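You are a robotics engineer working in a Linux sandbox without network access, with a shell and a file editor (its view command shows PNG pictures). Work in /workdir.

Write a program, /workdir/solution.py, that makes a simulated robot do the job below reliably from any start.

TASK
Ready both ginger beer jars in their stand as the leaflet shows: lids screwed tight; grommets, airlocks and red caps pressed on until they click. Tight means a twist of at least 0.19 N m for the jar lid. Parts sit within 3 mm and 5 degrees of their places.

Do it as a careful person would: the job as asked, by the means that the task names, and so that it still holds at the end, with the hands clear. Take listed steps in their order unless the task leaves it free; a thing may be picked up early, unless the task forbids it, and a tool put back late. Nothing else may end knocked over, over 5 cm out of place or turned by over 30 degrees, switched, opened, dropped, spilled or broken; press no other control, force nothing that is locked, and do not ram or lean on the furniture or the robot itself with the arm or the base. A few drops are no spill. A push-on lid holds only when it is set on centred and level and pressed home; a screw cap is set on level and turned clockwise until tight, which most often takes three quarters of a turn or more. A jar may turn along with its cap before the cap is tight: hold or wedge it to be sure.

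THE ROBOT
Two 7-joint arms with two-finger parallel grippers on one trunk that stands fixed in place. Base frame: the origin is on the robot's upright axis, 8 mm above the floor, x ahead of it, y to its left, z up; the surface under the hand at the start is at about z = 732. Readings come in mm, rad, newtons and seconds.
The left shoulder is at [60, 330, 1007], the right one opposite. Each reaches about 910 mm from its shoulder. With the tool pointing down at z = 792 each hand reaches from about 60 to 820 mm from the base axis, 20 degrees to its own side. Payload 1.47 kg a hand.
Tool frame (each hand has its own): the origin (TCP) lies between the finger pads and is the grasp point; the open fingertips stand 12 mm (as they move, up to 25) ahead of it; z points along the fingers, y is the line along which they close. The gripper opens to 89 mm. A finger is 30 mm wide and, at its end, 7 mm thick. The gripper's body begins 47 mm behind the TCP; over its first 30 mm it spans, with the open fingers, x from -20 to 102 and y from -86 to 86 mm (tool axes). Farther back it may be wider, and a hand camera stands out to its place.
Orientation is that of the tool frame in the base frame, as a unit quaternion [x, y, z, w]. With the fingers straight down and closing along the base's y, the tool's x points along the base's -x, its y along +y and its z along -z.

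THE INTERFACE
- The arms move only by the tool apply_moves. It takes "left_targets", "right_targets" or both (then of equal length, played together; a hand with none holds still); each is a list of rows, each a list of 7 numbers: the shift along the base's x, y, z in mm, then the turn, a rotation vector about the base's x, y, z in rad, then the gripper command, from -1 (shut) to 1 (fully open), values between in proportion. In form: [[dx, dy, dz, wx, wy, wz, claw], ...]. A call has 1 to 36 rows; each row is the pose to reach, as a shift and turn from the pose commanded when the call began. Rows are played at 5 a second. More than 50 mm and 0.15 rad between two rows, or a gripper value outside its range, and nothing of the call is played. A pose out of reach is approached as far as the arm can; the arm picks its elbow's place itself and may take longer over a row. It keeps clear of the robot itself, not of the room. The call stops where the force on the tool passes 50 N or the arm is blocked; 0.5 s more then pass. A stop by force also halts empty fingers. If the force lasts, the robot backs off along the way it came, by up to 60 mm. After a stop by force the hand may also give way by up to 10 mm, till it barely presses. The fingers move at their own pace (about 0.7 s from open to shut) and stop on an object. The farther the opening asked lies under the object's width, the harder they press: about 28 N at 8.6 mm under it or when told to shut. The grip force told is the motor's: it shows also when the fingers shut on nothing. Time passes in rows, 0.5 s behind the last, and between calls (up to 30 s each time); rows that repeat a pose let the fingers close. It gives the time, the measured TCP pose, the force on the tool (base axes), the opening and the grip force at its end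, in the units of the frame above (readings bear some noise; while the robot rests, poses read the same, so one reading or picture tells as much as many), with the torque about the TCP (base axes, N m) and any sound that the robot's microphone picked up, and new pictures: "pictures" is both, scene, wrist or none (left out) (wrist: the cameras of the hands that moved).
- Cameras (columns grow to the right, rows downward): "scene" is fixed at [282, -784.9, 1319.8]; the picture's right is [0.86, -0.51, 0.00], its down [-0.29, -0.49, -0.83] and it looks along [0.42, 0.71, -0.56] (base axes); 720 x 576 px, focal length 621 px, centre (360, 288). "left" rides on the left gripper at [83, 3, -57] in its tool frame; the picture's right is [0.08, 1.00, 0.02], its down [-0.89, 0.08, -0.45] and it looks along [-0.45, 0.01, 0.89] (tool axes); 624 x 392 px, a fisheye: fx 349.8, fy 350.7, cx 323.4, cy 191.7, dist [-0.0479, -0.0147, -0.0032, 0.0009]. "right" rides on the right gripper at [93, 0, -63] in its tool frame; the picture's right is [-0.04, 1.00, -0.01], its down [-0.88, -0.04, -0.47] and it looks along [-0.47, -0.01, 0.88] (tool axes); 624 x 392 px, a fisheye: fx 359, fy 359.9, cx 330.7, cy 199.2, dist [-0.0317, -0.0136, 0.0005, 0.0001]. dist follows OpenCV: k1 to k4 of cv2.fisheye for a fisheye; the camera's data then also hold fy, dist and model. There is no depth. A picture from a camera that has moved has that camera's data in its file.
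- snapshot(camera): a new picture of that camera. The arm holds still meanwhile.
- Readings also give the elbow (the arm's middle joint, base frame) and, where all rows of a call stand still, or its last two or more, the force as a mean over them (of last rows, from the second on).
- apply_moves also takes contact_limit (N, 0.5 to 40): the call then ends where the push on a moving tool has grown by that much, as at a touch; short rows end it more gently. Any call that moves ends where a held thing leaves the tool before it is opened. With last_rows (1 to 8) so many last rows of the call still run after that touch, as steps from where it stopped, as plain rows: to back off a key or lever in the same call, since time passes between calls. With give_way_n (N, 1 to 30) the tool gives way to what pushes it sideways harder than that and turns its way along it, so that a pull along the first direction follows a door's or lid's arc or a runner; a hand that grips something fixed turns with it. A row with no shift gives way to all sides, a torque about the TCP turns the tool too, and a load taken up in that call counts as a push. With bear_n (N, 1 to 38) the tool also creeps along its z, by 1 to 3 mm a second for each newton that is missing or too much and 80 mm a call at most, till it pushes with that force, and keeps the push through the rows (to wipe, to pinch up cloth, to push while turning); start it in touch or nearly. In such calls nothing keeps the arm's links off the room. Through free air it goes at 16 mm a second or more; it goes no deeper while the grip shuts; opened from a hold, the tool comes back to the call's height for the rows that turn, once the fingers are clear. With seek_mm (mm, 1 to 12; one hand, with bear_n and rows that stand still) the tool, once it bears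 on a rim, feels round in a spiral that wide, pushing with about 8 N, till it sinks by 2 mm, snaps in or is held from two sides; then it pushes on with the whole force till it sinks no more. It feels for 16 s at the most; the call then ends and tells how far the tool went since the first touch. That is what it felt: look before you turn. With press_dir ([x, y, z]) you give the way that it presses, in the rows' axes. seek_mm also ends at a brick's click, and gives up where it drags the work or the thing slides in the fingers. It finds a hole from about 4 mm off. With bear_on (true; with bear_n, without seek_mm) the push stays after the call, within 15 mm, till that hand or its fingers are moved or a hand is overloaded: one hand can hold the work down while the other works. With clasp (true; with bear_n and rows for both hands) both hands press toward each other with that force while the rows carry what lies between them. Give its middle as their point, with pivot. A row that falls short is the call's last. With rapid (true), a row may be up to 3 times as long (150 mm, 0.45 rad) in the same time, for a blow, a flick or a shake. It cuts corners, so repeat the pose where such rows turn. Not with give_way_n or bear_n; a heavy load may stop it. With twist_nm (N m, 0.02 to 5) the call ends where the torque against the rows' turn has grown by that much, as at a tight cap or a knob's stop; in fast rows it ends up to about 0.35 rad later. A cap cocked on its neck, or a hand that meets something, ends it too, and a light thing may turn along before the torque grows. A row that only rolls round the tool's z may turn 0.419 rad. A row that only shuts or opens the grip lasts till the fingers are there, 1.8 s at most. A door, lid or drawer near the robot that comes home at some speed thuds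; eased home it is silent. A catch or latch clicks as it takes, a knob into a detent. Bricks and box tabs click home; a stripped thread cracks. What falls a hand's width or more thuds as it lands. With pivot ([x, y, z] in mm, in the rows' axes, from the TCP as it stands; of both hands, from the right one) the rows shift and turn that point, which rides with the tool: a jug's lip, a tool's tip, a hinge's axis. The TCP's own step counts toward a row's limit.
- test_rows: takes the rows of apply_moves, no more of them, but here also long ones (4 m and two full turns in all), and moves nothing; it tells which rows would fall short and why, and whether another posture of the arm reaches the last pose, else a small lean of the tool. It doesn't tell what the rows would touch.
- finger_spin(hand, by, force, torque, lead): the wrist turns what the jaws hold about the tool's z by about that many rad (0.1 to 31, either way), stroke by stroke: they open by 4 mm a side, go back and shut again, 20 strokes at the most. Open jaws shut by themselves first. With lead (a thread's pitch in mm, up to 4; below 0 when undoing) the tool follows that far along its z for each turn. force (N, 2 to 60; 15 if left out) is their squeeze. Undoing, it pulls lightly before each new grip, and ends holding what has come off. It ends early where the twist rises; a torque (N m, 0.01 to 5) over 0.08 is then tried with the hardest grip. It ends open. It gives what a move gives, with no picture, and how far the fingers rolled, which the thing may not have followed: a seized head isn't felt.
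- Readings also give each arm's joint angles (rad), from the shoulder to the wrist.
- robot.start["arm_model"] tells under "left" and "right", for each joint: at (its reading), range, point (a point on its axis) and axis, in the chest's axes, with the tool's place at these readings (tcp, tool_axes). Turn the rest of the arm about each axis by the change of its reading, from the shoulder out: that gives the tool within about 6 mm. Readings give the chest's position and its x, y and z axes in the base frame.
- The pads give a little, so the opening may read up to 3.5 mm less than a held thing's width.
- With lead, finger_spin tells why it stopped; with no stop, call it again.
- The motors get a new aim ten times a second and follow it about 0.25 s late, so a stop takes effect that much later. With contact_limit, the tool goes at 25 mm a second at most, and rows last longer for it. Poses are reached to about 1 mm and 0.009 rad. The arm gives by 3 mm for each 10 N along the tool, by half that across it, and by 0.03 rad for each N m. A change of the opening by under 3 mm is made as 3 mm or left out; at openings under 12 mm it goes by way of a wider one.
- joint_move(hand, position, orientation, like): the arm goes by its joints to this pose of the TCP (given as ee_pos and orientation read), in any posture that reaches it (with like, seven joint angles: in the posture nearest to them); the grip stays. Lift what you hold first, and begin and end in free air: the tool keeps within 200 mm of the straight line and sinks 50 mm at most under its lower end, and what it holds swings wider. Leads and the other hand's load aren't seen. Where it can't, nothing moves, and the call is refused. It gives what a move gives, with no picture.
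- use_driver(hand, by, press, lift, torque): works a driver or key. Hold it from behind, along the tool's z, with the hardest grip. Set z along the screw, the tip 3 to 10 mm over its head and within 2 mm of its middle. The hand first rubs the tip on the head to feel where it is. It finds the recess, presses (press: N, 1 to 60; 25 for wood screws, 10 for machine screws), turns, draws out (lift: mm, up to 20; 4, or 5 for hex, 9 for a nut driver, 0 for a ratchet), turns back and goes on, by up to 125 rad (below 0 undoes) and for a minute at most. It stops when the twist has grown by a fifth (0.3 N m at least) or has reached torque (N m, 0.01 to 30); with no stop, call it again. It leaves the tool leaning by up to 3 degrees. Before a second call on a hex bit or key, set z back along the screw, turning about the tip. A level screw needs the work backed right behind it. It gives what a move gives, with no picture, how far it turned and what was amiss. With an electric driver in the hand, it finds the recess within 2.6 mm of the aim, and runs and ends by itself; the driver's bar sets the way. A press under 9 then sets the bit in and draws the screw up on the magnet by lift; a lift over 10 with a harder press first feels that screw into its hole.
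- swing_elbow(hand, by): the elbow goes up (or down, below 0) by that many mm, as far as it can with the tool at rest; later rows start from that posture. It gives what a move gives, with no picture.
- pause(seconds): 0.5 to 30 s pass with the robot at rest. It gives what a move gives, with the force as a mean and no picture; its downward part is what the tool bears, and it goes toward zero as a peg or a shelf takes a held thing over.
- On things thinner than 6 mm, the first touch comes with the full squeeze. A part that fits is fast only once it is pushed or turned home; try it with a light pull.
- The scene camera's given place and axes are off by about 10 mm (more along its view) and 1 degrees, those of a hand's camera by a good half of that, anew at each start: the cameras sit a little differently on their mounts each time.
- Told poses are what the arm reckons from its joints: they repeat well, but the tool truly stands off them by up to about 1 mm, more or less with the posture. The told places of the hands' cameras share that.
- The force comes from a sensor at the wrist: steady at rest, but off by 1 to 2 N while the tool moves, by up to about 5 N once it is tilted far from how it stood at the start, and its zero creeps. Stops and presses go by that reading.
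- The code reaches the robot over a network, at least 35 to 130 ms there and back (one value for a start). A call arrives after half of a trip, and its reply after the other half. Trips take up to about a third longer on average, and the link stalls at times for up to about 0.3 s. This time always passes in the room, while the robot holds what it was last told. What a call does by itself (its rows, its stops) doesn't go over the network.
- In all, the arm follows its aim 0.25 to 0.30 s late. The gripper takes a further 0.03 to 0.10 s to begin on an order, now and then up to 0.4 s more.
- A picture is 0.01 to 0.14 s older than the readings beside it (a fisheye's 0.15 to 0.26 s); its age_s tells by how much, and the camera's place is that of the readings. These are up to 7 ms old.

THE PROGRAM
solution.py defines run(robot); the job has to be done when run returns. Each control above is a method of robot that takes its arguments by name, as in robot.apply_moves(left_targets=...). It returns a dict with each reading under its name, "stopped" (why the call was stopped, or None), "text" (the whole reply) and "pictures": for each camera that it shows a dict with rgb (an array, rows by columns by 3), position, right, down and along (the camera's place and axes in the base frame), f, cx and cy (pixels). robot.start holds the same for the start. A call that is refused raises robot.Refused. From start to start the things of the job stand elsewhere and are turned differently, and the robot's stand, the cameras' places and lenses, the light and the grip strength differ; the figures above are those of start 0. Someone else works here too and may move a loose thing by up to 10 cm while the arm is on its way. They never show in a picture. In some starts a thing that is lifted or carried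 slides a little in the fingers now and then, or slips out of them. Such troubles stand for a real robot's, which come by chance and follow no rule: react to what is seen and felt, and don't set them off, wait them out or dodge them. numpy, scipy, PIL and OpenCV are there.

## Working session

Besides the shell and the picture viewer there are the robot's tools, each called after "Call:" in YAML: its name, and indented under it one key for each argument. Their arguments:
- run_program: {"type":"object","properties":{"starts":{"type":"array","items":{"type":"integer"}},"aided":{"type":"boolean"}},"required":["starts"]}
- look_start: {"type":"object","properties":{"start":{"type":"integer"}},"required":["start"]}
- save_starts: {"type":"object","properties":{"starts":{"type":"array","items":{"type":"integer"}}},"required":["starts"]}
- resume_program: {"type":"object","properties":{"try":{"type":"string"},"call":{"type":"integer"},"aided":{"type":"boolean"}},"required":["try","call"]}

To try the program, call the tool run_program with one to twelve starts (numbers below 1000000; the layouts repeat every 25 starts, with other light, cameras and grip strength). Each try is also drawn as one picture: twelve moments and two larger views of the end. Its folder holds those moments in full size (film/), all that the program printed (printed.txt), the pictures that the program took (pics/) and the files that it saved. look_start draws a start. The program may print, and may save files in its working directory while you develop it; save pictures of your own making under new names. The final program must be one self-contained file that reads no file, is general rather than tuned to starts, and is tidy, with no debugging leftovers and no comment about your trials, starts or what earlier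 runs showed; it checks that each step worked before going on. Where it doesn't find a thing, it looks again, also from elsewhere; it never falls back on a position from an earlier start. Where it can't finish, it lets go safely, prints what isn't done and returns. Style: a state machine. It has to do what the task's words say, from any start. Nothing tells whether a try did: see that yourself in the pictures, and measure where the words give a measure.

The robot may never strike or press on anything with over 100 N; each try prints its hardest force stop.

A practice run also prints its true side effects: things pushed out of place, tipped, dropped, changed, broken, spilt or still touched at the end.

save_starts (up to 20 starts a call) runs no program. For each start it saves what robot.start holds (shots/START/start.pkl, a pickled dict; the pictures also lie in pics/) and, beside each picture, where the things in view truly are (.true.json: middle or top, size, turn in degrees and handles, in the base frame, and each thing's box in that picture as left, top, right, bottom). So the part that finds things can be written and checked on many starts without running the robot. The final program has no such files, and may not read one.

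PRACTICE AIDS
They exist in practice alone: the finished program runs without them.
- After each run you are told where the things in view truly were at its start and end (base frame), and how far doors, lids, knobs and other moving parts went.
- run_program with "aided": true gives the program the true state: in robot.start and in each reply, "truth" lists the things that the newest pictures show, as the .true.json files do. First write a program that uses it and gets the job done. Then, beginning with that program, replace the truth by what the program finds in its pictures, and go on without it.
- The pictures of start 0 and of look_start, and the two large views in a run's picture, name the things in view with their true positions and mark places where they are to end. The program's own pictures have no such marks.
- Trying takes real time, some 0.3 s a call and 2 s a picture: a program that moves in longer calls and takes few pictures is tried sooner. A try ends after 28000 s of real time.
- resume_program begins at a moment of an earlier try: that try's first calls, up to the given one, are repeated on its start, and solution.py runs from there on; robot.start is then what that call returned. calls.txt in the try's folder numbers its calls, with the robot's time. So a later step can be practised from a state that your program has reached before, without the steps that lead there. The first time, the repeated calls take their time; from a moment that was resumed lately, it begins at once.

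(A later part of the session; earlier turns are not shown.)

```bash
cd /workdir && cat src/p2_arm.py && cat src/dev.py && cat ed.py
```

```text
# ---------------------------------------------------------------- moving

ARM_LENGTH = 636.0      # from shoulder to wrist, short of the full stretch
HAND_LENGTH = 247.0
WRIST_OFFSET = 76.0
WIDE_OPEN = 88.0
REST_JOINTS = [0.0, -0.68, 0.0, 2.53, 0.0, 1.1, 0.0]


class Slipped(Exception):
    """The held part has left the fingers."""


@dataclass
class Pose:
    """A pose of the tool: its fingers lean by `tilt` from straight down toward the bearing `yaw`."""
    point: np.ndarray
    yaw: float
    tilt: float

    @classmethod
    def putting(cls, local, point, yaw, tilt):
        """The pose that has the tool's own point `local` at `point`."""
        return cls(point - cls(ZERO, yaw, tilt).world(local), yaw, tilt)

    @property
    def axes(self):
        ahead = heading(self.yaw)
        x = math.cos(self.tilt) * ahead + math.sin(self.tilt) * UP
        z = math.sin(self.tilt) * ahead - math.cos(self.tilt) * UP
        return np.column_stack([x, heading(self.yaw - math.pi / 2), z])

    def world(self, local):
        return self.point + np.asarray(local) @ self.axes.T

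    def local(self, point):
        return (point - self.point) @ self.axes

    def shifted(self, shift):
        return replace(self, point=self.point + shift)

    def raised(self, level):
        """The pose lifted to `level`, unless it is higher already."""
        return replace(self, point=at_height(self.point, max(self.point[2], level)))

    def swung(self, centre, angle):
        """The pose turned about the upright through `centre`."""
        return Pose.putting(self.local(centre), centre, self.yaw + angle, self.tilt)

    def path_to(self, goal, step, turn):
        """Poses on the straight way to the goal, at most `step` mm and `turn` rad apart."""
        count = math.ceil(max(np.linalg.norm(goal.point - self.point) / step,
                              math.hypot(goal.yaw - self.yaw, goal.tilt - self.tilt) / turn, 1))
        columns = (np.linspace(a, b, count + 1)[1:] for a, b in zip(vars(self).values(), vars(goal).values()))
        return [Pose(*row) for row in zip(*columns)]


class Arm:
    """One arm with its gripper and camera. `pose` and `axes` are those last commanded."""

    def __init__(self, robot, name):
        self.robot, self.name = robot, name
        self.side = 1 if name == "left" else -1
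        self.shoulder = np.array(robot.start["chest position"]) + (60, 330 * self.side, 0)
        self.reply = robot.start
        self.opening = self.width
        self.pose = Pose(ZERO, math.copysign(math.pi, self.reading("joint angles")[6]) * self.side, 0.0)
        self.take_measured_pose()
        self.camera = HandCamera(robot.start["pictures"][name], self.pose.point, self.axes)
        self.load_width = None  # the opening at which a part is held
        self.heard = ""

    def reading(self, what):
        return np.array(self.reply[f"{self.name}_{what}"], float)

    @property
    def width(self):
        return float(self.reading("gripper_width"))

    @property
    def squeezing(self):
        return self.reading("gripper_force") > 1.2

    @property
    def force(self):
        return self.reading("contact_force")

    def twist(self, centre):
        """The torque on the tool about the upright through `centre`, in N m."""
        return (self.reading("torque") + np.cross(self.measured.point - centre, self.force) / 1000)[2]

    @property
    def measured(self):
        axes = Rotation.from_quat(self.reading("orientation")).as_matrix()
        yaw = self.pose.yaw + wrapped(bearing(axes[:, 1]) + math.pi / 2 - self.pose.yaw)
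        return Pose(self.reading("ee_pos"), yaw, math.atan2(axes[2, 0], -axes[2, 2]))

    def take_measured_pose(self):
        self.pose = self.measured
        self.axes = Rotation.from_quat(self.reading("orientation")).as_matrix()

    def facing(self, point):
        return bearing(point - self.shoulder)

    def reaches(self, pose):
        along = pose.axes[:, 2]
        wrist = pose.point - HAND_LENGTH * along - self.shoulder
        aside = wrist - (wrist @ along) * along
        return np.linalg.norm(wrist - WRIST_OFFSET * aside / np.linalg.norm(aside)) < ARM_LENGTH

    def first_in_reach(self, poses):
        return next(filter(self.reaches, poses), poses[-1])

    def leaning_out(self, pose):
        """The pose with the fingers leaning forward as far as it takes to reach it."""
        return self.first_in_reach([replace(pose, tilt=pose.tilt + more) for more in np.arange(0, 0.7, 0.04)])

    def viewing(self, eye, turn=0.0, tilt=0.45):
        """The pose that has the camera at `eye`, or as near to it as the arm reaches."""
        pose = Pose.putting(self.camera.place, eye, self.facing(eye) + turn, tilt)
        return self.first_in_reach([pose.shifted(-back * heading(self.facing(eye))) for back in range(0, 400, 10)])

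    def listen(self, reply):
        self.heard += reply["text"].partition("heard:")[2].partition("\n")[0]
        return reply

    def play(self, poses, **options):
        """Play one row for each pose. Returns why the robot stopped short, or None."""
        claw = min(1.0, self.opening / 44.4 - 1)
        rows = [[*(pose.point - self.pose.point), *Rotation.from_matrix(pose.axes @ self.axes.T).as_rotvec(), claw]
                for pose in poses]
        options[f"{self.name}_targets"] = np.array(rows).tolist()
        self.reply = self.listen(self.robot.apply_moves(**options))
        self.pose, self.axes = poses[-1], poses[-1].axes
        stop = self.reply["stopped"] or ("out of reach" if "out of reach" in self.reply["text"] else None)
        if stop or np.linalg.norm(self.measured.point - self.pose.point) > 2 + 1.5 * np.linalg.norm(self.force):
            self.take_measured_pose()
        if self.load_width and (self.width < self.load_width - 7 or not self.squeezing):
            self.load_width = None
            raise Slipped
        return stop

    def move(self, *goals, step=35.0, turn=0.11, rest=0, **options):
        """Go through the goals and stay `rest` rows. Returns why the robot stopped short, or None."""
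        poses = [self.pose]
        for goal in goals:
            poses += poses[-1].path_to(goal, step, turn)
        poses = poses[1:] + poses[-1:] * rest
        while poses:
            batch, poses = poses[:36], poses[36:]
            stop = self.play(batch, **options)
            if stop and "left the tool" not in self.reply["text"]:
                return stop
            if stop:
                # Empty fingers that leave a pressed part end the call, too: go on from there.
                nearest = np.argmin([np.linalg.norm(pose.point - self.pose.point) for pose in batch])
                poses = self.pose.path_to(batch[nearest], step, turn) + batch[nearest + 1:] + poses
        return None

    def rest(self):
        """Draw back to the shoulder, into the posture with the elbow straight up. True if it got there."""
        rest = Pose(self.shoulder + (330, 0, 15), 0.0, 0.2)
        if self.move(rest) or np.abs(self.reading("joint angles") - REST_JOINTS).max() > 0.15:
            with suppress(self.robot.Refused):
                self.reply = self.robot.joint_move(hand=self.name, position=rest.point.tolist(), like=REST_JOINTS,
                                                   orientation=Rotation.from_matrix(rest.axes).as_quat().tolist())
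                self.pose = rest
                self.take_measured_pose()
        return span(self.measured.point - rest.point) < 50

    def open_to(self, opening):
        self.opening, self.load_width = opening, None
        self.move(self.pose, rest=1)

    def look(self):
        reply = self.listen(self.robot.snapshot(camera=self.name))
        return Picture(reply["pictures"][self.name], self.camera, self.width)


# ================= development only =================
import sys, pickle, time, traceback
np.set_printoptions(suppress=True, precision=1, linewidth=240)
NM = dict(jar='starter jar', weight='glass weight', lid='jar lid', grommet='grommet', airlock='airlock', float='airlock float', cap='dust cap', stand='jar stand')
LOG = []; DEV = dict(n=0, job=None, state='', truth=None, clock=0); OUT = []
def log(*a): print(*a, file=OUT[0])
def notes(r): return ' | '.join(l[:150] for l in r['text'].split('\n') if not l.startswith(('left_', 'right_', 'chest', 'clock', 'left joints', 'right joints')))
class Spy:
    def __init__(s, r): s.r = r; s.start = r.start; s.Refused = r.Refused
    def __getattr__(s, name):
        def f(**k):
            r = getattr(s.r, name)(**k); DEV['n'] += 1
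            if name == 'snapshot':
                DEV['truth'] = r.get('truth'); DEV['shot'] = r['pictures'][k['camera']]
            else:
                h = k.get('hand') or ('left' if 'left_targets' in k else 'right'); g = lambda w: np.array(r[h + '_' + w]); DEV['clock'] = r['clock']
                log('   c%d' % DEV['n'], h[0], len(k.get(h + '_targets', [])), g('ee_pos'), 'F', g('contact_force'), 'T', g('torque').tolist(), 'w', g('gripper_width'), g('gripper_force'), 'j', g('joint angles')[[1, 2, 4, 5]], 'el', g('elbow')[1:].round(), notes(r))
            return r
        return f
def true_near(name, p):
    T = [t for t in DEV['truth'] or [] if t['name'] == NM[name]]
    if not T: return None
    return min(T, key=lambda t: span(np.array(t['centre']) - p))
def tstr(t): return 'none' if t is None else '%s y%d t%d %s' % (t['centre'], t['yaw'], t['tilt'], t['foot_top_z'])
def which(b): return next((n for n, e in EDGES.items() if e[0] is b.edges[0]), '?')
def wrap(owner, name, after):
    f = owner[name] if isinstance(owner, dict) else getattr(owner, name)
    def g(*a, **k):
        r = f(*a, **k); after(r, *a, **k); return r
    owner.__setitem__(name, g) if isinstance(owner, dict) else setattr(owner, name, g)
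def on_look(p, arm):
    j = DEV['job']; st = [s for s in j.stations if s.arm is arm][0]; part = j.part.name if j.part else ''
    shot = dict(DEV['shot']); shot['rgb'] = None
    LOG.append(dict(n=DEV['n'], tag=part + ' ' + DEV['state'], part=part, state=DEV['state'], hand=arm.name, pic=shot, w=arm.width, truth=DEV['truth'], cam=dict(vars(arm.camera)), level=st.level, scale=st.scale, seat=st.pocket and st.seat,
                    held=None if j.held is None else (j.held.foot.copy(), j.held.axes.copy()), loose={q.name: (b.foot, b.axes) for q, b in st.loose.items()}, pocket=st.pocket and (st.pocket.foot, st.pocket.axes)))
    log('  pic %d c%d' % (len(LOG) - 1, DEV['n']), tstr(true_near(part, p.tcp)) if part else '')
def on_fit(tag):
    def f(r, *a, **k):
        if DEV.get('quiet'): return
        b, sc = r; n = which(b); t = true_near(n, b.foot) if n in NM else None
        log('    ', tag, n, '%.2f' % sc, b.foot, 'yaw %.1f lean %.1f' % (math.degrees(b.yaw), math.degrees(b.lean)), *(('err', (b.foot - t['centre'])[:2], '%.1f' % math.degrees(wrapped(b.yaw - math.radians(t['yaw']), math.pi / 2)) if n in ('jar', 'stand') else '') if t else ()))
    return f
wrap(Arm, 'look', on_look); wrap(globals(), 'search', on_fit('search')); wrap(globals(), 'refine', on_fit('refine'))
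_cal = calibrate
def calibrate(*a):
    DEV['quiet'] = 1; r = _cal(*a); DEV['quiet'] = 0; b = next(iter(r[0].values()))
    log('CAL share %.2f z %.1f s %.3f' % (r[1], b.foot[2], b.scale), a[0].shift, tstr(true_near('lid', b.foot))); return r
_fs = Job.follow_slide
def fs(self, p):
    h = self.held; r = _fs(self, p); t = true_near(self.part.name, p.tcp)
    err = lambda b: b.out_of(p.tcp, p.tool).point(self.part.height / 2 * UP) - t['centre'] if t else ''
    log('HELD', self.arm.name, self.part.name, 'err', err(h), *(('SLIDE', self.held.foot - h.foot, 'lean %.1f' % math.degrees(self.held.out_of(p.tcp, p.tool).lean), 'new err', err(self.held)) if h is not self.held else ()), 'tt', t and t['tilt']); return r
Job.follow_slide = fs
_lg = Job.let_go
def lg(self):
    log('SETZ', self.part.name, '%.1f' % (self.arm.measured.point[2] - self.holding_at(self.station.over_seat(self.part.set_at)).point[2])); return _lg(self)
Job.let_go = lg
def traced(name):
    f = getattr(Job, name)
    def g(self):
        DEV['job'], DEV['state'] = self, name
        log('STATE', self.arm.name, self.part.name if self.part else '', name, 'c%d t%.0f' % (DEV['n'], DEV['clock'])); return f(self)
    setattr(Job, name, g)
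for _s in State: traced(_s.name.lower())
_run = run
def run(robot):
    OUT.append(open('out.txt', 'w', buffering=1))
    try: _run(Spy(robot))
    except Exception: log(traceback.format_exc()); raise
    finally: pickle.dump(LOG, open('log.pkl', 'wb'))
import re
class Src:
    def __init__(s,p): s.p='/workdir/src/'+p; s.s=open(s.p).read()
    def rep(s,a,b):
        assert s.s.count(a)==1,(s.s.count(a),a); s.s=s.s.replace(a,b); s.save()
    def fn(s,name,new,nth=0):
        m=list(re.finditer(r'^( *)def %s\(.*\n(?:(?:\1 +.*)?\n)*'%name,s.s,re.M))[nth]
        body=m[0]; tail=body[len(body.rstrip('\n')):]
        s.s=s.s[:m.start()]+(new.strip('\n')+tail if new else '')+s.s[m.end():]; s.save()
    def save(s): open(s.p,'w').write(s.s)
```

```bash
cd /workdir && head -c 29000 src/p3_job.py
```

```text
# ---------------------------------------------------------------- the parts

class State(Enum):
    SURVEY = auto()
    CHOOSE = auto()
    FIND = auto()
    LOOK_ROUND = auto()
    GRASP = auto()
    LIFT = auto()
    CARRY = auto()
    SET = auto()
    PUT_BACK = auto()
    CHECK = auto()
    SCREW = auto()
    PRESS = auto()
    TICK_OFF = auto()
    GIVE_UP = auto()
    FINISH = auto()


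@dataclass(frozen=True)
class Part:
    """A part's measures. `rim`, `set_at` and `home` are heights of its foot over the pocket's floor."""
    name: str
    radius: float
    height: float
    grip_width: float
    grip_from: float    # how near to its foot the fingers reach
    rim: float          # where it begins to enter its seat
    set_at: float       # where it is let go
    home: float
    fastening: State


JAR = Part("jar", 39, 110, 48, 95, 24, 0, 0, State.TICK_OFF)
WEIGHT = Part("weight", 19.5, 22, 14, 14, 110, 89, 82, State.TICK_OFF)
LID = Part("lid", 28.5, 16, 56.5, 2, 110, 102.4, 97.2, State.SCREW)
GROMMET = Part("grommet", 12, 14.6, 24, 7, 113.2, 108.6, 108, State.PRESS)
AIRLOCK = Part("airlock", 16, 68, 32, 47, 122.3, 109.8, 108.3, State.PRESS)
FLOAT = Part("float", 10, 30, 20, 21, 176.3, 157, 142, State.TICK_OFF)
CAP = Part("cap", 19, 12.6, 38, 2, 176.3, 168.2, 167, State.PRESS)
PARTS = (JAR, WEIGHT, LID, GROMMET, AIRLOCK, FLOAT, CAP)    # in the leaflet's order

POCKET_FLOOR = 3.5      # over the boards
BOARD_THICKNESS = 10.0
GRIP_MARGIN = 12.0      # by how much the jaws open beyond a part's width
TIGHT = 0.30            # N m, well over the 0.19 that is asked for
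STROKE = 1.0            # of the wrist, in turning a lid
LEAST_LID_TURN = 2.5    # a lid that binds sooner sits askew
HARDEST_PUSH = 41.0     # N
MOST_VISITS = 8         # to one state for one part

# Where a part feels for its seat, as distance and bearing from where the seat was seen.
TAPS = [(0.0, 0.0)] + [(1.3, k * math.pi / 3) for k in (0, 3, 1, 4, 2, 5)]
WIDE_TAPS = TAPS + [(2.5, k * math.pi / 5) for k in (0, 5, 1, 6, 9, 4, 2, 7, 8, 3)]


def heel(width):
    """The fingers' lowest corner, in the tool frame."""
    return np.array([-15.0, 0.0, fingertip(width)])


def gripping(point, width, yaw, tilt):
    """The pose for taking an upright round part whose axis goes up from `point`."""
    lead = np.clip(3.0 / math.tan(tilt), 3.0 + width / 10, 13.0)
    return Pose.putting(heel(width), point - lead * heading(yaw), yaw, tilt)


def hand_points(width, opening):
    """Points on the hand, in the tool frame, as its jaws close from `opening` to `width`."""
    tip, inner, outer = fingertip(width), width / 2, opening / 2
    slabs = [(-15, 15, inner, outer + 7, tip), (-15, 15, inner, outer + 14, tip - 10),
             (-15, 15, inner, outer + 14, -5), (-15, 15, inner, outer + 32, -18),
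             (-20, 20, 0, outer + 42, -45), (20, 105, 0, 45, -47), (-45, 115, 0, 62, -77)]
    return np.array([(x, side * y, z) for back, front, near, far, z in slabs for side in (1, -1)
                     for x in np.linspace(back, front, 6) for y in np.linspace(near, far, 4)])


def clearance(points, obstacles):
    """The least distance from the points to upright cylinders, given as rows of x, y, top, radius."""
    offset = points[:, None] - obstacles[None, :, :3]
    return np.maximum(np.hypot(offset[..., 0], offset[..., 1]) - obstacles[:, 3], offset[..., 2]).min()


# ---------------------------------------------------------------- one side of the bench

class Station:
    """One arm with what it knows of its board, of the stand and of its own jar."""

    def __init__(self, robot, name):
        self.arm = Arm(robot, name)
        self.level, self.scale = 750.0, 0.97    # the boards' height and the parts' size, till measured
        self.board = None   # the middle of its parts
        self.pocket = None
        self.loose = {}     # part: where it was last seen
        self.placed = []
        self.pegs = []

    def body(self, name, foot):
        return Body(EDGES[name], foot, LEVEL, self.scale)

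    @property
    def seat(self):
        """The middle of the pocket's floor."""
        return self.pocket.foot

    def over_seat(self, height):
        return self.seat + self.scale * height * UP

    def obstacles(self, but=None):
        """What stands on this side, as rows of x, y, top and radius."""
        rows = [(*(body.foot + self.scale * part.height * UP), self.scale * part.radius)
                for part, body in self.loose.items() if part is not but]
        rows += [(*self.over_seat(part.home + part.height), self.scale * part.radius) for part in self.placed]
        rows += [(*(peg.foot + 11 * UP), 4.0) for peg in self.pegs]
        return rows + ([(*self.over_seat(JAR.rim), 58.0)] if self.pocket else [])

    def view(self, point, height, opening=WIDE_OPEN, **how):
        self.arm.opening = opening
        self.arm.move(self.arm.viewing(at_height(point, self.level + height), **how), rest=2)
        return self.arm.look()

    def survey(self, shift):
        """Find the stand and the parts, and calibrate the camera on them; `shift` moves all viewpoints."""
        arm = self.arm
        arm.camera.reset()
        ahead_of_robot = np.array([690.0, 0.0, 0.0]) + shift
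        overview = self.view(ahead_of_robot + (-60, 70 * arm.side, 0), 400, turn=0.35 * arm.side, tilt=0.65)
        if not self.search_stand(overview, ahead_of_robot, 250):
            return False
        beside_stand = at_height(self.seat, self.level) + (0, 200 * arm.side, 0)
        pictures = [self.view(beside_stand + shift - (0, 30 * arm.side, 0), 400)]
        matches = {part: search(self.body(part.name, beside_stand), pictures, 240, 2.5, band=2.5)
                   for part in (LID, CAP, FLOAT, WEIGHT, GROMMET)}
        found = {part: body for part, (body, score) in matches.items() if score > 0.65}
        if len(found) < 3:
            return False
        self.board = np.mean([body.foot for body in found.values()], axis=0)
        centre, facing = self.board + shift / 2, arm.facing(self.board)
        ahead, aside = heading(facing), heading(facing - arm.side * math.pi / 2)
        pictures += [self.view(centre + 55 * ahead - 30 * aside, 270, 30, tilt=0.25),
                     self.view(centre, 280, 60, turn=-0.7 * arm.side),
                     self.view(centre + 70 * ahead + 50 * aside, 260, 45),
                     self.view(centre - 20 * ahead + 70 * aside, 245, 75, tilt=0.3)]
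        found, share = calibrate(arm.camera, pictures, found)
        if share < 0.6:
            return False
        fitted = next(iter(found.values()))
        self.level, self.scale, self.loose = fitted.foot[2], 1.005 * fitted.scale, found
        for part in set(PARTS) - set(found):
            self.locate(part, self.body(part.name, at_height(self.board, self.level)), pictures, 220)
        return self.search_stand(overview, self.seat, 130)

    def search_stand(self, picture, centre, reach, empty_pockets=2):
        """Find the stand's empty pockets, and note the one on this side."""
        picture, pockets = copy(picture), []
        picture.clear = picture.clear.copy()
        guess = self.body("pocket", at_height(centre, self.level + POCKET_FLOOR))
        for _ in range(empty_pockets):
            guess, score = search(guess, [picture], reach, 3, np.arange(0, math.pi / 2, 0.1), 3, 3)
            if score < 0.58:
                return False
            pockets.append(refine(guess, [picture], (3, 3, 0, 0, 0, 0.05))[0])
            picture.cover(guess.point(1.1 * guess.edges[1].high))
            reach = 120
        self.pocket = max(pockets, key=lambda pocket: pocket.foot[1] * self.arm.side)
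        return True

    def locate(self, part, guess, pictures, reach=0):
        """Search the pictures for a part within `reach` of the guess, and note its place."""
        body, _ = search(guess, pictures, reach, 2.0, band=1.6)
        body, score = search(body, pictures, 6, 1.0)
        if score < (0.5 if part in (JAR, AIRLOCK) else 0.65):
            return False
        body, _ = refine(body, pictures)
        if part is JAR:
            quarter_turn = np.radians(np.arange(0, 90, 1.5))
            body, _ = search(replace(body, edges=JAR_BODY), pictures, 0, yaws=quarter_turn, band=0.6, thin=1)
            body, _ = refine(replace(body, edges=EDGES["jar"] + JAR_BODY), pictures, (1, 1, 0, 0, 0, 0.05), (3, 2, 2))
        self.loose[part] = replace(body, edges=guess.edges)
        return True

    def sight_seat(self, picture, reach):
        """Find the pocket, or the topmost wide part in it, within `reach` of its last place."""
        if self.placed:
            mark = LID if LID in self.placed else JAR
            guess, yaws = self.body(mark.name, self.over_seat(mark.home)), (0.0,)
            if mark is not self.placed[-1]:
                guess.edges = guess.edges[:1]
        else:
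            guess, yaws = self.pocket, np.arange(-0.1, 0.11, 0.02)
        body, score = search(guess, [picture], reach, 1.0, yaws)
        if score < 0.58:
            return False
        body, _ = refine(body, [picture], (5, 5, 0, 0, 0, 0 if self.placed else 0.05))
        self.pocket = replace(self.pocket, foot=at_height(body.foot, self.seat[2])) if self.placed else body
        return True


# ---------------------------------------------------------------- the job

class Job:
    """The state machine: each state's method does its step and returns the next state."""

    def __init__(self, robot):
        self.robot = robot
        self.stations = [Station(robot, "left"), Station(robot, "right")]
        self.station = self.stations[-1]
        self.given_up = []
        self.visits = Counter()
        self.part = None
        self.overhead = None    # the picture in which the part was found
        self.grip = None        # the pose in which it was taken
        self.barred_yaws = []   # of grips that something was in the way of
        self.held = None        # its pose in the tool frame
        self.lid_turn = 0.0     # how far the lid has been turned since it was set on

    def run(self):
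        state = State.SURVEY
        while state:
            self.visits[state] += 1
            if self.visits[state] > MOST_VISITS:
                state = State.GIVE_UP
            try:
                state = getattr(self, state.name.lower())()
            except Slipped:
                print(f"the {self.part.name} slipped out of the {self.arm.name} hand")
                state = State.CHECK if state is State.SET else State.LOOK_ROUND

    # ------------------------------------------------------------ helpers

    @property
    def arm(self):
        return self.station.arm

    @property
    def other(self):
        return self.stations[self.station is self.stations[0]]

    @property
    def width(self):
        return self.station.scale * self.part.grip_width

    def obstacles(self):
        return np.array(self.station.obstacles(but=self.part) + self.other.obstacles())

    def aloft(self, pose):
        """The pose raised till the empty hand is above all that stands on the bench."""
        level = max([self.station.level + JAR.height] + [top for _, _, top, _ in self.obstacles()]) + 45
        return self.arm.leaning_out(pose.raised(level))

    def travel(self, goal, opening):
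        arm = self.arm
        risen = self.aloft(arm.pose)
        if risen.point[2] > arm.pose.point[2] + 1:
            arm.move(risen)
        arm.opening = opening
        arm.move(self.aloft(goal), rest=2)

    def park(self):
        """Take the hand out of the other's way. True if it got there."""
        self.arm.move(self.aloft(self.arm.pose))
        return self.arm.rest()

    def look(self):
        """A picture without the other side's jar and its twin of the part."""
        picture, other = self.arm.look(), self.other
        if other.placed:
            corners = [(x, y, z) for x in (-31, 31) for y in (-31, 31) for z in (JAR.rim, JAR.height)]
            picture.cover(other.pocket.point(corners))
        if self.part in other.loose:
            picture.cover(other.loose[self.part].outline())
        return picture

    def look_down_on(self, point, height):
        self.travel(self.arm.viewing(point + height * UP), WIDE_OPEN)
        return self.look()

    def carry_level(self):
        """The height at which the held part's foot clears all on its way."""
        station = self.station
        tops = [station.level + part.height for part in PARTS[len(station.placed) + 1:]]
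        return max(tops + [station.over_seat(self.part.rim)[2]]) + 15

    def seat_yaw(self, yaw, part_yaw):
        """The tool's yaw at the seat, if it has `yaw` while the part has `part_yaw`."""
        facing = self.arm.facing(self.station.seat)
        if self.part is not JAR:
            return facing
        return facing + wrapped(yaw + self.station.pocket.yaw - part_yaw - facing, math.pi / 2)

    def plan_grip(self):
        """The steepest grip that keeps clear of other things and reaches both part and seat."""
        arm, station, part = self.arm, self.station, self.part
        body, obstacles = station.loose[part], self.obstacles()
        hand = hand_points(self.width, self.width + GRIP_MARGIN)
        lift = (self.carry_level() - body.foot[2]) * UP

        def cost(grip):
            yaw = self.seat_yaw(grip.yaw, body.yaw)
            over = Pose.putting(grip.local(body.foot), station.over_seat(part.rim + 25), yaw, grip.tilt)
            short = sum(not arm.reaches(pose) for pose in (grip, grip.shifted(lift), over))
            barred = sum(max(0, 0.7 - abs(grip.yaw - bar)) for bar in self.barred_yaws)
            turn = max(abs(grip.yaw - arm.facing(body.foot)), abs(yaw - arm.facing(station.seat)))
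            crowding = max(0, 5 - clearance(grip.world(hand), obstacles))
            return 5 * short + 2 * barred + grip.tilt + 0.25 * turn + 0.12 * crowding

        return min((gripping(body.point(part.grip_from * UP), self.width, arm.facing(body.foot) + turn, tilt)
                    for turn in np.arange(-1.2, 1.21, 0.1) for tilt in np.arange(0.2, 0.81, 0.04)), key=cost)

    def sight_held(self, picture):
        """How far ahead of its reckoned place the held part shows, and the share of its edges that fit."""
        body = self.held.out_of(picture.tcp, picture.tool)
        fitted, share = refine(body, [picture], reaches=(7, 4, 2))
        return (fitted.foot - body.foot) @ heading(self.arm.pose.yaw), share

    def follow_slide(self, picture):
        """If the part has slid in the fingers, fit its pose in them anew."""
        part, plane = self.part, turned(self.arm.pose.yaw * UP)
        body, top = self.held.out_of(picture.tcp, picture.tool), part.height * UP
        ahead, share = self.sight_held(picture)
        if abs(ahead) > 1.1 or share < 0.4:
            feet = grid(body.foot, 8, 1.0, plane[:, 0], UP).reshape(-1, 3)
            scores = likeness(body, feet, [picture], band=0.8) - 0.02 * np.linalg.norm(feet - body.foot, axis=1)
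            pitch = 0.1 if part in (JAR, AIRLOCK) else 0.01
            slid, share = refine(replace(body, foot=feet[scores.argmax()]), [picture], (2, 0.5, 2, 0, pitch, 0),
                                 (6, 4, 3, 2), top, plane)
            body = slid if share > 0.5 else body
        if part is JAR:
            body, _ = search(replace(body, edges=JAR_BODY), [picture], 0, yaws=np.radians(np.arange(-9, 10)),
                             band=0.8, thin=1)
            body, _ = refine(replace(body, edges=EDGES["jar"] + JAR_BODY), [picture], (1, 1, 1, 0.02, 0.02, 0.05),
                             (4, 3, 2, 2), top, plane)
        self.held = replace(body.into(picture.tcp, picture.tool), edges=self.held.edges)

    def holding_at(self, foot, yaw=None):
        """The tool's pose that has the held part upright with its foot at `foot`."""
        axis = self.held.axes[:, 2]
        tilt = math.atan2(axis[0], -axis[2])
        if yaw is None:
            yaw = self.seat_yaw(0.0, self.held.out_of(ZERO, Pose(ZERO, 0.0, tilt).axes).yaw)
        return Pose.putting(self.held.foot, foot, yaw, tilt)

    def let_go(self):
        self.arm.move(self.arm.measured)
        self.arm.open_to(self.width + (4 if self.part is WEIGHT else 10))

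    def lid_grip(self, turn):
        arm, station = self.arm, self.station
        point = at_height(station.loose[LID].foot, station.over_seat(LID.home + 3)[2])
        return arm.first_in_reach([gripping(point, self.width, arm.facing(point) + turn, tilt)
                                   for tilt in np.arange(0.12, 0.81, 0.04)])

    def turn_lid(self, sense):
        """One stroke, clockwise if `sense` is 1, with a light push. True if the lid stands a twist of TIGHT."""
        arm, centre, grip = self.arm, self.station.loose[LID].foot, self.lid_grip(sense * STROKE / 2)
        push = -3 * UP - heading(arm.facing(centre))
        if arm.move(grip, step=8, turn=0.14):
            return False
        free, angle, twist = arm.twist(centre), 0.0, 0.0
        arm.open_to(0)
        while angle < STROKE and twist < TIGHT and abs(arm.width - self.width) < 5:
            angle += 0.25 if twist < 0.09 else 0.05
            if arm.move(grip.swung(centre, -sense * angle).shifted(push), turn=0.09):
                break
            twist = arm.twist(centre) - free
        self.lid_turn += sense * angle
        arm.move(grip.swung(centre, -sense * angle))
        arm.open_to(self.width + GRIP_MARGIN)
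        return twist >= TIGHT

    # ------------------------------------------------------------ states

    def survey(self):
        """Let each hand in turn look over its side, from other places if need be."""
        for station in self.stations:
            station.arm.rest()
        for station in self.stations:
            if not any(station.survey(np.array(shift)) for shift in ((0, 0, 0), (-70, 50, 0), (50, -60, 0))):
                self.given_up.append(station)
            station.arm.rest()
        return State.CHOOSE

    def choose(self):
        """Take the leaflet's next step; each step is done on both jars before the next."""
        busy = [station for station in self.stations if station not in self.given_up and CAP not in station.placed]
        if not busy:
            return State.FINISH
        station = min(busy, key=lambda one: (len(one.placed), one is not self.station))
        if station is not self.station and not self.park():
            return State.FINISH
        self.station, self.part = station, PARTS[len(station.placed)]
        self.visits, self.barred_yaws = Counter(), []
        return State.FIND

    def find(self):
        """Look down on the part's last place, and on what stands near it."""
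        station, part = self.station, self.part
        if part not in station.loose:
            return State.LOOK_ROUND
        self.overhead = picture = self.look_down_on(station.loose[part].foot, part.height + 130)
        if not station.locate(part, station.loose[part], [picture]):
            return State.LOOK_ROUND
        if part is GROMMET and not station.pegs:
            picture.cover(station.loose[part].outline())
            peg, score = search(station.body("peg", station.loose[part].foot), [picture], 36, 0.7, band=1.0, thin=1)
            station.pegs += [peg] if score > 0.5 else []
        return State.GRASP

    def look_round(self):
        """Look for a part that has been moved or has fallen, first near the hand, then farther off."""
        station, part = self.station, self.part
        station.loose.pop(part, None)
        spots = [self.arm.pose.point, station.board, station.seat]
        spots += [station.board + 150 * heading(k * math.pi / 2) for k in range(4)]
        levels = (station.level, station.level - BOARD_THICKNESS)
        for spot in spots:
            far = self.look_down_on(at_height(spot, station.level), part.height + 270)
            hint, score = search(station.body(part.name, at_height(spot, station.level)), [far], 170, 2.0, band=1.8)
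            if score < 0.45:
                continue
            aside = 35 * heading(self.arm.facing(hint.foot) + math.pi / 2)
            pair = [self.look_down_on(hint.foot + side * aside, part.height + 150) for side in (1, -1)]
            matches = [search(replace(hint, foot=at_height(hint.foot, level)), pair, 14, 1.0) for level in levels]
            if station.locate(part, max(matches, key=lambda match: match[1])[0], pair):
                return State.FIND
        return State.GIVE_UP

    def grasp(self):
        """Hover over the part, aim by a last look, go down and close the fingers on it."""
        arm, station, part = self.arm, self.station, self.part
        seen, grip = station.loose[part], self.plan_grip()
        hover = grip.shifted((part.height - part.grip_from + 22) * UP)
        self.travel(hover, self.width + GRIP_MARGIN)
        if arm.move(hover, step=20, rest=2, contact_limit=5):
            return self.bar(grip)
        pictures = [arm.look()]
        if not station.locate(part, seen, pictures):
            return State.FIND
        if part is JAR:
            station.locate(part, seen, pictures + [self.overhead])
        shift = station.loose[part].foot - seen.foot
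        self.grip = grip.shifted(shift)
        if arm.move(hover.shifted(shift), self.grip, step=4, rest=1, contact_limit=4):
            return self.bar(grip)
        arm.open_to(self.width - 6 if part is GROMMET else 0)
        if abs(arm.width - self.width) > 7 or not arm.squeezing:
            arm.open_to(self.width + GRIP_MARGIN)
            return self.bar(grip)
        return State.LIFT

    def bar(self, grip):
        self.barred_yaws.append(grip.yaw)
        return State.FIND

    def lift(self):
        """See how the part sits in the fingers, and lift it."""
        arm, body = self.arm, self.station.loose[self.part]
        picture = arm.look()
        self.held = body.into(picture.tcp, picture.tool)
        self.held.foot[1] = 0
        pushed, share = self.sight_held(picture)
        if abs(pushed) > 0.9 and share > 0.5:
            self.held.foot += pushed * heading(arm.pose.yaw) @ picture.tool
        if span(body.foot - self.station.seat) < 10 and self.part.fastening is not State.TICK_OFF:
            # A part that is taken off its seat again may be fast after all: a light pull tells.
            if arm.move(self.grip.shifted(6 * UP), step=0.5, contact_limit=2.5):
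                arm.move(self.grip)
                self.let_go()
                return State.SCREW if self.part is LID else State.TICK_OFF
        arm.load_width = arm.width
        arm.move(self.grip.shifted((self.carry_level() - body.foot[2]) * UP), step=20)
        return State.CARRY

    def carry(self):
        """Bring the part to just short of its seat, where one picture shows both."""
        arm, station = self.arm, self.station
        over = self.holding_at(at_height(station.seat, self.carry_level()))
        arm.move(arm.pose.raised(over.point[2]), over.shifted(-50 * heading(over.yaw)), step=25, rest=2)
        picture = self.look()
        self.follow_slide(picture)
        if station.sight_seat(picture, 8):
            return State.SET
        arm.move(arm.pose.shifted(140 * UP - 30 * heading(over.yaw)), step=25, rest=2)
        if station.placed:
            station.sight_seat(self.look(), 50)
        else:
            station.search_stand(self.look(), station.seat, 150, 1 if self.other.placed else 2)
        return State.CARRY

    def set(self):
        """Lower the part into its seat; if it meets the rim, tap round till it goes in."""
        arm, station, part = self.arm, self.station, self.part
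        goal = self.holding_at(station.over_seat(part.set_at))
        falls_home = part in (WEIGHT, FLOAT)
        beyond, short = (0, 5) if falls_home else (7, 0.45 * (part.rim - part.set_at))
        first_try = self.visits[State.SET] % 2
        arm.heard, self.lid_turn = "", 0.0
        arm.move(goal.raised(arm.pose.point[2]), self.holding_at(station.over_seat(part.rim + 6)), step=15, rest=2)
        for distance, angle in TAPS if first_try else WIDE_TAPS:
            aim = goal.shifted(distance * heading(goal.yaw + angle))
            if distance:
                arm.move(arm.pose.shifted(3 * UP), aim.raised(arm.pose.point[2] + 3), rest=1)
            arm.move(aim.shifted(-beyond * UP), step=1.5, contact_limit=6)
            if arm.measured.point[2] < goal.point[2] + short:
                self.let_go()
                return State.CHECK
        return State.CARRY if first_try else State.PUT_BACK

    def put_back(self):
        """Stand the held part where it was taken from."""
        arm = self.arm
        goal = self.holding_at(self.station.loose[self.part].foot, self.grip.yaw)
        level = self.holding_at(at_height(goal.point, self.carry_level())).point[2]
        arm.move(arm.pose.raised(level), goal.raised(level), goal.shifted(15 * UP), step=20)
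        arm.move(goal.shifted(-5 * UP), step=1.5, contact_limit=3)
        self.let_go()
        return State.FIND

    def check(self):
        """See that the part sits centred on its seat, from a second and third place if need be."""
        arm, station, part = self.arm, self.station, self.part
        guess = station.body(part.name, station.over_seat(part.set_at if part is LID else part.home))
        arm.move(arm.pose.shifted((part.height - part.grip_from + 15) * UP), step=8)
        arm.opening = WIDE_OPEN
        for rise, back in ((15, 30), (20, 25), (40, -35)):
            arm.move(arm.pose.shifted(rise * UP - back * heading(arm.pose.yaw)), step=15, rest=2)
            pictures = [arm.look()]
            body, score = search(guess, pictures, 8, 1.0)
            if score > 0.5 and span(body.foot - guess.foot) < 5:
                station.loose[part] = refine(body, pictures)[0]
                return part.fastening
        return State.LOOK_ROUND

    def screw(self):
        """Turn the lid clockwise, stroke by stroke, till it is tight; undo one that binds too soon."""
        arm = self.arm
        arm.opening = self.width + GRIP_MARGIN
        arm.move(arm.leaning_out(self.lid_grip(0.0).shifted(30 * UP)))
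        if not any(self.turn_lid(1) for _ in range(20)):
            return State.FIND
        if self.lid_turn > LEAST_LID_TURN:
            return State.TICK_OFF
        for _ in range(math.ceil(self.lid_turn / STROKE) + 1):
            self.turn_lid(-1)
        return State.FIND

    def press(self):
        """Push the part straight down with both fingertips, harder and harder, till it clicks."""
        arm, station, part = self.arm, self.station, self.part
        if "snap" in arm.heard:
            return State.TICK_OFF
        top = at_height(station.loose[part].foot, station.over_seat(part.set_at + part.height)[2])
        arm.opening = station.scale * (20 if part is GROMMET else 31) - 7
        touch = arm.first_in_reach([Pose.putting(heel(arm.opening), top, arm.facing(top), tilt)
                                    for tilt in np.arange(0.16, 0.81, 0.04)])
        arm.move(touch.raised(arm.pose.point[2]), touch.shifted(8 * UP), step=15, rest=3)
        free = arm.force
        arm.move(touch.shifted(-6 * UP), step=1.5, contact_limit=3)
        # Under load the arm gives outward: lean against that, and steer back what is left.
        start, lean = arm.measured.point, -0.3 * heading(touch.yaw)
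        for _ in range(20):
            force = arm.force - free
            if "snap" in arm.heard or force[2] > HARDEST_PUSH or start[2] - arm.measured.point[2] > 6:
                break
            drift = at_height(start - arm.measured.point + 0.4 * force, 0)
            arm.move(arm.pose.shifted(2.5 * (lean - UP) + 0.7 * drift))
        arm.move(replace(touch, point=start), touch.shifted(15 * UP), step=6)
        return State.TICK_OFF if "snap" in arm.heard else State.FIND

    def tick_off(self):
        self.station.placed.append(self.part)
        del self.station.loose[self.part]
        return State.CHOOSE

    def give_up(self):
        """Leave this jar as it is, with nothing in the hand, and go on with the other."""
        if self.arm.load_width:
            self.arm.load_width = None
            self.put_back()
        self.given_up.append(self.station)
        return State.CHOOSE

    def finish(self):
        self.park()
        for station in self.stations:
            missing = ", ".join(part.name for part in PARTS if part not in station.placed)
            print(f"{station.arm.name} jar: " + (f"not done: {missing}" if missing else "ready"))


def run(robot):
    Job(robot).run()
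```

```bash
cd /workdir && tail -c +29001 src/p3_job.py
```

```text
(no output)
```

```bash
cd /workdir && cat rep.py seg.sh tr.py off.py vi.py src/x.py src/x_common.py fk.py; ls runs | tail -30; ls runs/015_start20 runs/015_start20/film
```

```text
import sys,glob,re,pickle,numpy as np
# compact report of anything off the plain path
for r in sorted(glob.glob(f'runs/{sys.argv[1]}*')):
    L=open(r+'/out.txt').read().split('\n'); print('==',r[5:]); seq={}; key=None; ev={}; j6=9; el=9999; st=''
    for l in L:
        if l.startswith('STATE'):
            w=l.split(); st=w[-3]
            if len(w)==6 and st not in('choose','finish'): key=(w[1][0],w[2]); seq.setdefault(key,[]).append((st,w[-2]))
        elif l.startswith('CAL'): cal=l
        elif l.startswith(('Trace','  File','NOTE')) or 'Error' in l: print(l)
        elif l.startswith('HELD'):
            m=re.search(r'err \[([^]]*)\]',l)
            if 'SLIDE' in l or m and np.linalg.norm(np.array(m[1].split(),float))>2.3: ev.setdefault(key,[]).append(' '.join(l.split()[3:]))
        elif l.startswith('   c'):
            m=re.search(r'j \[([^]]*)\] el \[([^]]*)\](.*)',l); j6=min(j6,float(m[1].split()[3])); el=min(el,float(m[2].split()[1])); n=re.sub(r'stops so far[^|]*','',m[3]).strip()
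            n=re.sub(r'stopped in row \d+ \(\w+ hand\): the force on the tool changed[^|]*','touch' if st in('grasp','find','carry') else '',n).replace('heard: snap','').strip(' |')
            n=re.sub(r'stopped in row (\d+) \(\w+ hand\): the held thing left the tool.*',r'' if st=='press' else r'LEFT\1',n).strip(' |')
            if n: ev.setdefault(key,[]).append(l.split()[0]+' '+st+' '+n[:110])
    for k,v in seq.items():
        names=[s for s,_ in v]; n=[int(v[i+1][1][1:])-int(v[i][1][1:]) for i in range(len(v)-1) if v[i][0]=='set']
        if len(set(names))<len(names) or names[-1]!='tick_off' or k in ev or max(n+[0])>9: print('  ',*k,v[0][1],' '.join(n[:4] for n in names) if len(set(names))<len(names) or names[-1]!='tick_off' else '','set',n,*ev.get(k,[]))
    print('   j6min',j6,'elbow',el,ev.get(None,''),[l for l in L if l.startswith('STATE')][-1][-11:])
#!/bin/bash
# seg.sh run from to
awk -v a=$2 -v b=$3 '{ if (match($0,/ c[0-9]+/)) n=substr($0,RSTART+2,RLENGTH-2)+0 } n>=a && n<=b' runs/$1/out.txt | sed -E 's/ +/ /g; s/\[ /[/g; s/ \]/]/g; s/\.0,/,/g; s/stopped in row ([0-9]+) \([a-z ]+\)/STOP\1/; s/the force on the tool changed by as much.*/touch/; s/; the commanded pose.*//; s/stops so far[^|]*//; s/ hand out of reach, approached as far as the arm can/OOR/' | if [ -z "$4" ]; then sed -E 's/ j \[[^]]*\] el \[[^]]*\]//; s/ T \[[^]]*\]//'; else cat; fi
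import sys,pickle,glob,numpy as np
# changes of truth through a run
L=pickle.load(open(f'runs/{sys.argv[1]}/log.pkl','rb')); a,b=int(sys.argv[2]),int(sys.argv[3]); K=[]
for i,e in enumerate(L):
    for t in e['truth']:
        if not any(k['name']==t['name'] and np.linalg.norm(np.subtract(k['centre'],t['centre']))<4 for k in K):
            K.append(t)
            if a<=e['n']<=b: print(i,e['n'],e['hand'],e['tag'],'|',t['name'],t['centre'],t['tilt'],t['foot_top_z'])
import os; os.environ['OMP_NUM_THREADS']='1'
import pickle,glob,sys,time
from final import *
from mont import mont
np.set_printoptions(linewidth=220,suppress=True,precision=1)
NM=dict(jar='starter jar',weight='glass weight',lid='jar lid',grommet='grommet',airlock='airlock',float='airlock float',cap='dust cap',stand='jar stand')
PART={p.name:p for p in PARTS}
def entries(*pats):
    for pat in pats:
        for r in sorted(glob.glob(f'/workdir/runs/{pat}' + ('' if 'start' in pat else '*'))):
            if not os.path.exists(r+'/log.pkl'): continue
            L=pickle.load(open(r+'/log.pkl','rb')); F=sorted([f for f in glob.glob(r+'/pics/*.png') if 'scene' not in f],key=lambda f:int(os.path.basename(f).split('_')[0]))[-len(L):]
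            for i,e in enumerate(L):
                e['file']=F[i]
                e['run']=r; e['i']=i; e['id']='%s:%d'%(r.split('/')[-1].replace('_start','s'),i); yield e
def rgb(e): return cv2.imread(e['file'])[...,::-1]
def pic(e):
    cam=HandCamera.__new__(HandCamera); vars(cam).update(e['cam'])
    return Picture(dict(e['pic'],rgb=rgb(e)),cam,e['w'])
def true(e,name,p):
    T=[t for t in e['truth'] or [] if t['name']==NM[name]]
    return min(T,key=lambda t:span(np.array(t['centre'])-p)) if T else None
def draw(e,P,bodies,size=220,zoom=1.2,centre=None,text=''):
    u=P.project(bodies[0].point(bodies[0].edges[0].high.mean(0)) if centre is None else centre)[0]
    o=np.clip(u-size/2,0,[624-size,392-size]).astype(int)
    im=cv2.resize(rgb(e)[o[1]:o[1]+size,o[0]:o[0]+size,::-1],None,fx=zoom,fy=zoom,interpolation=cv2.INTER_CUBIC)
    for b,c in zip(bodies,[(0,255,0),(255,0,255),(0,255,255)]):
        for ed in b.edges:
            for q in (P.project(b.point(b.showing(ed,P.eye)))-o+.5)*zoom-.5: cv2.circle(im,tuple(int(round(x)) for x in q.clip(-999,999)),0,c,-1)
    cv2.putText(im,e['id']+' '+text,(3,12),0,.4,(0,255,255),1); return im
from off import *
ids=sys.argv[2:]; ims=[]
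for i in ids:
    r,n=i.split(':'); e=list(entries(r.replace('s','_start')))[int(n)]; im=rgb(e)[...,::-1].copy()
    if sys.argv[1]=='c': im=im[172:,220:440].copy()
    cv2.putText(im,i+' '+e['tag'],(3,14),0,.45,(0,255,255),1); ims.append(im)
mont(ims,min(len(ims),4 if sys.argv[1]=='c' else 2),'v/m.png',(300,300) if sys.argv[1]=='c' else (624,392))
def run(robot):
    sys.stdout=open('out.txt','w',buffering=1)
    a=resume(robot,'right'); s=.963; z0=741.6; c=np.array([625.8,-188.9,840.5]); th=.3; y=rad(a,c)
    g=grasp(c,1.5,12,54,y+.4,th); a.opening=66; n=0
    for stroke in range(8):
        a.move(g,step=8,rest=1); a.open_to(0)
        a.move(g.shifted(-4*UP-1*heading(y)))
        for k in range(20):
            a.move(g.swung(c,-.04*(k+1)).shifted(-4*UP-1*heading(y))); m=a.measured; T=(a.reading('torque')+np.cross(m.point-c,a.force)/1000)[2]
            if T>.06 or k==19 or notes(a.reply): print('%.3f %.3f'%(a.pose.yaw-g.yaw,m.yaw-g.yaw),a.force,a.reading('torque'),'%.2f'%T,a.width,notes(a.reply))
            if T>.15:
                n+=1; truth(a,'lid',c); print([(t['name'],t['yaw']) for t in LOG[-1]['truth'] if t['name'] in('jar stand','starter jar')])
            if n>9: break
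        a.move(a.pose.shifted(4*UP)); a.open_to(66); truth(a,'lid',c)
        if n>9: break
    a.move(a.pose.shifted(90*UP),rest=2); truth(a,'lid',c)

import sys, pickle
np.set_printoptions(suppress=True,precision=2,linewidth=220)
NM=dict(jar='starter jar',weight='glass weight',lid='jar lid',grommet='grommet',airlock='airlock',float='airlock float',cap='dust cap',stand='jar stand')
LOG=[]
def notes(r): return ' | '.join(l for l in r['text'].split('\n') if not l.startswith(('left_','right_','chest','clock','left joints','right joints')))
def show(a,tag=''):
    m=a.measured
    print(tag,'t',a.reply['clock'],'p',m.point,'e',m.point-a.pose.point,'%.3f %.3f'%(m.yaw-a.pose.yaw,m.tilt-a.pose.tilt),'F',a.force,'T',a.reading('torque').round(3).tolist(),'w',a.width,a.reading('gripper_force'),notes(a.reply))
def truth(a,name,near,tag=''):
    r=a.robot.snapshot(camera=a.name); T=r['truth']
    LOG.append(dict(tag=tag or name,hand=a.name,pic=r['pictures'][a.name],w=a.width,truth=T)); pickle.dump(LOG,open('log.pkl','wb'))
    t=min([t for t in T if t['name']==NM[name]],key=lambda t:span(np.array(t['centre'])-near))
    print('   TRUE',name,t['centre'],t['yaw'],t['tilt'],t['foot_top_z']); return at_height(t['centre'],t['foot_top_z'][0]),math.radians(t['yaw'])
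def rad(a,p): return bearing(p-a.shoulder)
def grasp(foot,h,d,w,yaw,tilt): return Pose.putting((-15.5,0,fingertip(w)),foot+h*UP-d*heading(yaw),yaw,tilt)
def resume(robot,name):
    st=pickle.load(open('/workdir/shots/0/start.pkl','rb'))
    robot.start=dict(robot.pause(seconds=.5)); robot.start['pictures']=robot.snapshot(camera=name)['pictures']; robot.start.setdefault('chest position',st['chest position'])
    a=Arm(robot,name); a.pose.yaw=wrapped(a.pose.yaw); return a
from off import *
S=pickle.load(open('/workdir/shots/0/start.pkl','rb'))
def fk(h,q):
    m=S['arm_model'][h]; p=np.array(m['tcp']); R=np.array(m['tool_axes']).T
    for i in range(6,-1,-1):
        T=turned(np.array(m['axis'][i])*(q[i]-m['at'][i])); c=np.array(m['point'][i]); p=c+T@(p-c); R=T@R
    return p+S['chest position'],R
def ik(h,pose,q0,w3=100):
    def f(q):
        p,R=fk(h,q); return np.r_[p-pose.point,300*Rotation.from_matrix(R@pose.axes.T).as_rotvec(),w3*q[2]]
    r=least_squares(f,q0); return r.x,r.cost
if __name__=='__main__':
    for h,s in (('left',1),('right',-1)):
        print(ik(h,Pose(np.array([390,330*s,1022.]),0,.2),[0,-.5,0,2.2,0,1.2,0])[0].round(2).tolist())
010_start0
011_start0
012_start0
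012_start3
013_start1
013_start10
013_start2
013_start4
013_start7
013_start9
014_start12
014_start14
014_start16
014_start17
014_start19
014_start20
014_start21
014_start22
014_start24
014_start29
014_start34
014_start6
015_start12
015_start19
015_start20
015_start21
015_start22
015_start30
015_start33
015_start34
runs/015_start20:
calls.txt
film
film.png
log.pkl
out.txt
pics
printed.txt
solution.py

runs/015_start20/film:
00_0s.png
01_52s.png
02_108s.png
03_154s.png
04_219s.png
05_303s.png
06_465s.png
07_638s.png
08_786s.png
09_920s.png
10_1135s.png
11_1323s.png
```

```bash
cd /workdir && ./seg.sh 015_start33 0 4 1; head -c 1500 runs/015_start33/printed.txt; head -5 runs/015_start33/calls.txt
```

```text
STATE right survey c0 t0
 c1 l 29 [405.1 247.9 1046.9] F [0. 0.4 0.] T [-0.05, 0.01, 0.0] w 88.8 0.1 j [-0.7 -0.8 -0.4 1.4] el [484. 1261.] the left forearm leant on something, up to 42 N | hardest press of base, trunk or arm so far: 39 N | | STOP13: the arm was blocked (forearm on something outside)
 c2 l 0 [404.2 249.6 1048.9] F [0.1 0.1 -0.8] T [-0.02, 0.02, 0.0] w 88.8 0.0 j [-0.6 -0.7 -0.3 1.4] el [474. 1267.] the left forearm leant on something, up to 53 N | hardest press of base, trunk or arm so far: 41 N | | stopped (left hand): the arm was blocked (forearm on something outside)
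 c3 r 29 [390. -329.7 1021.8] F [0.2 0.6 -0.1] T [-0.09, 0.04, -0.01] w 88.8 0.1 j [-0.7 0.1 0.1 1.1] el [-314. 1267.] hardest press of base, trunk or arm so far: 41 N | 
 c4 l 20 [592.3 70.5 1051.6] F [-3. -1.5 -2.7] T [0.13, -0.62, 0.12] w 88.8 0.0 j [0. -0.4 -0.5 0.6] el [304. 1300.] hardest press of base, trunk or arm so far: 41 N | 
left jar: ready
right jar: ready
1 3.1 s apply_moves
2 4.9 s joint_move
3 11.2 s apply_moves
4 15.8 s apply_moves
5 15.9 s snapshot
```

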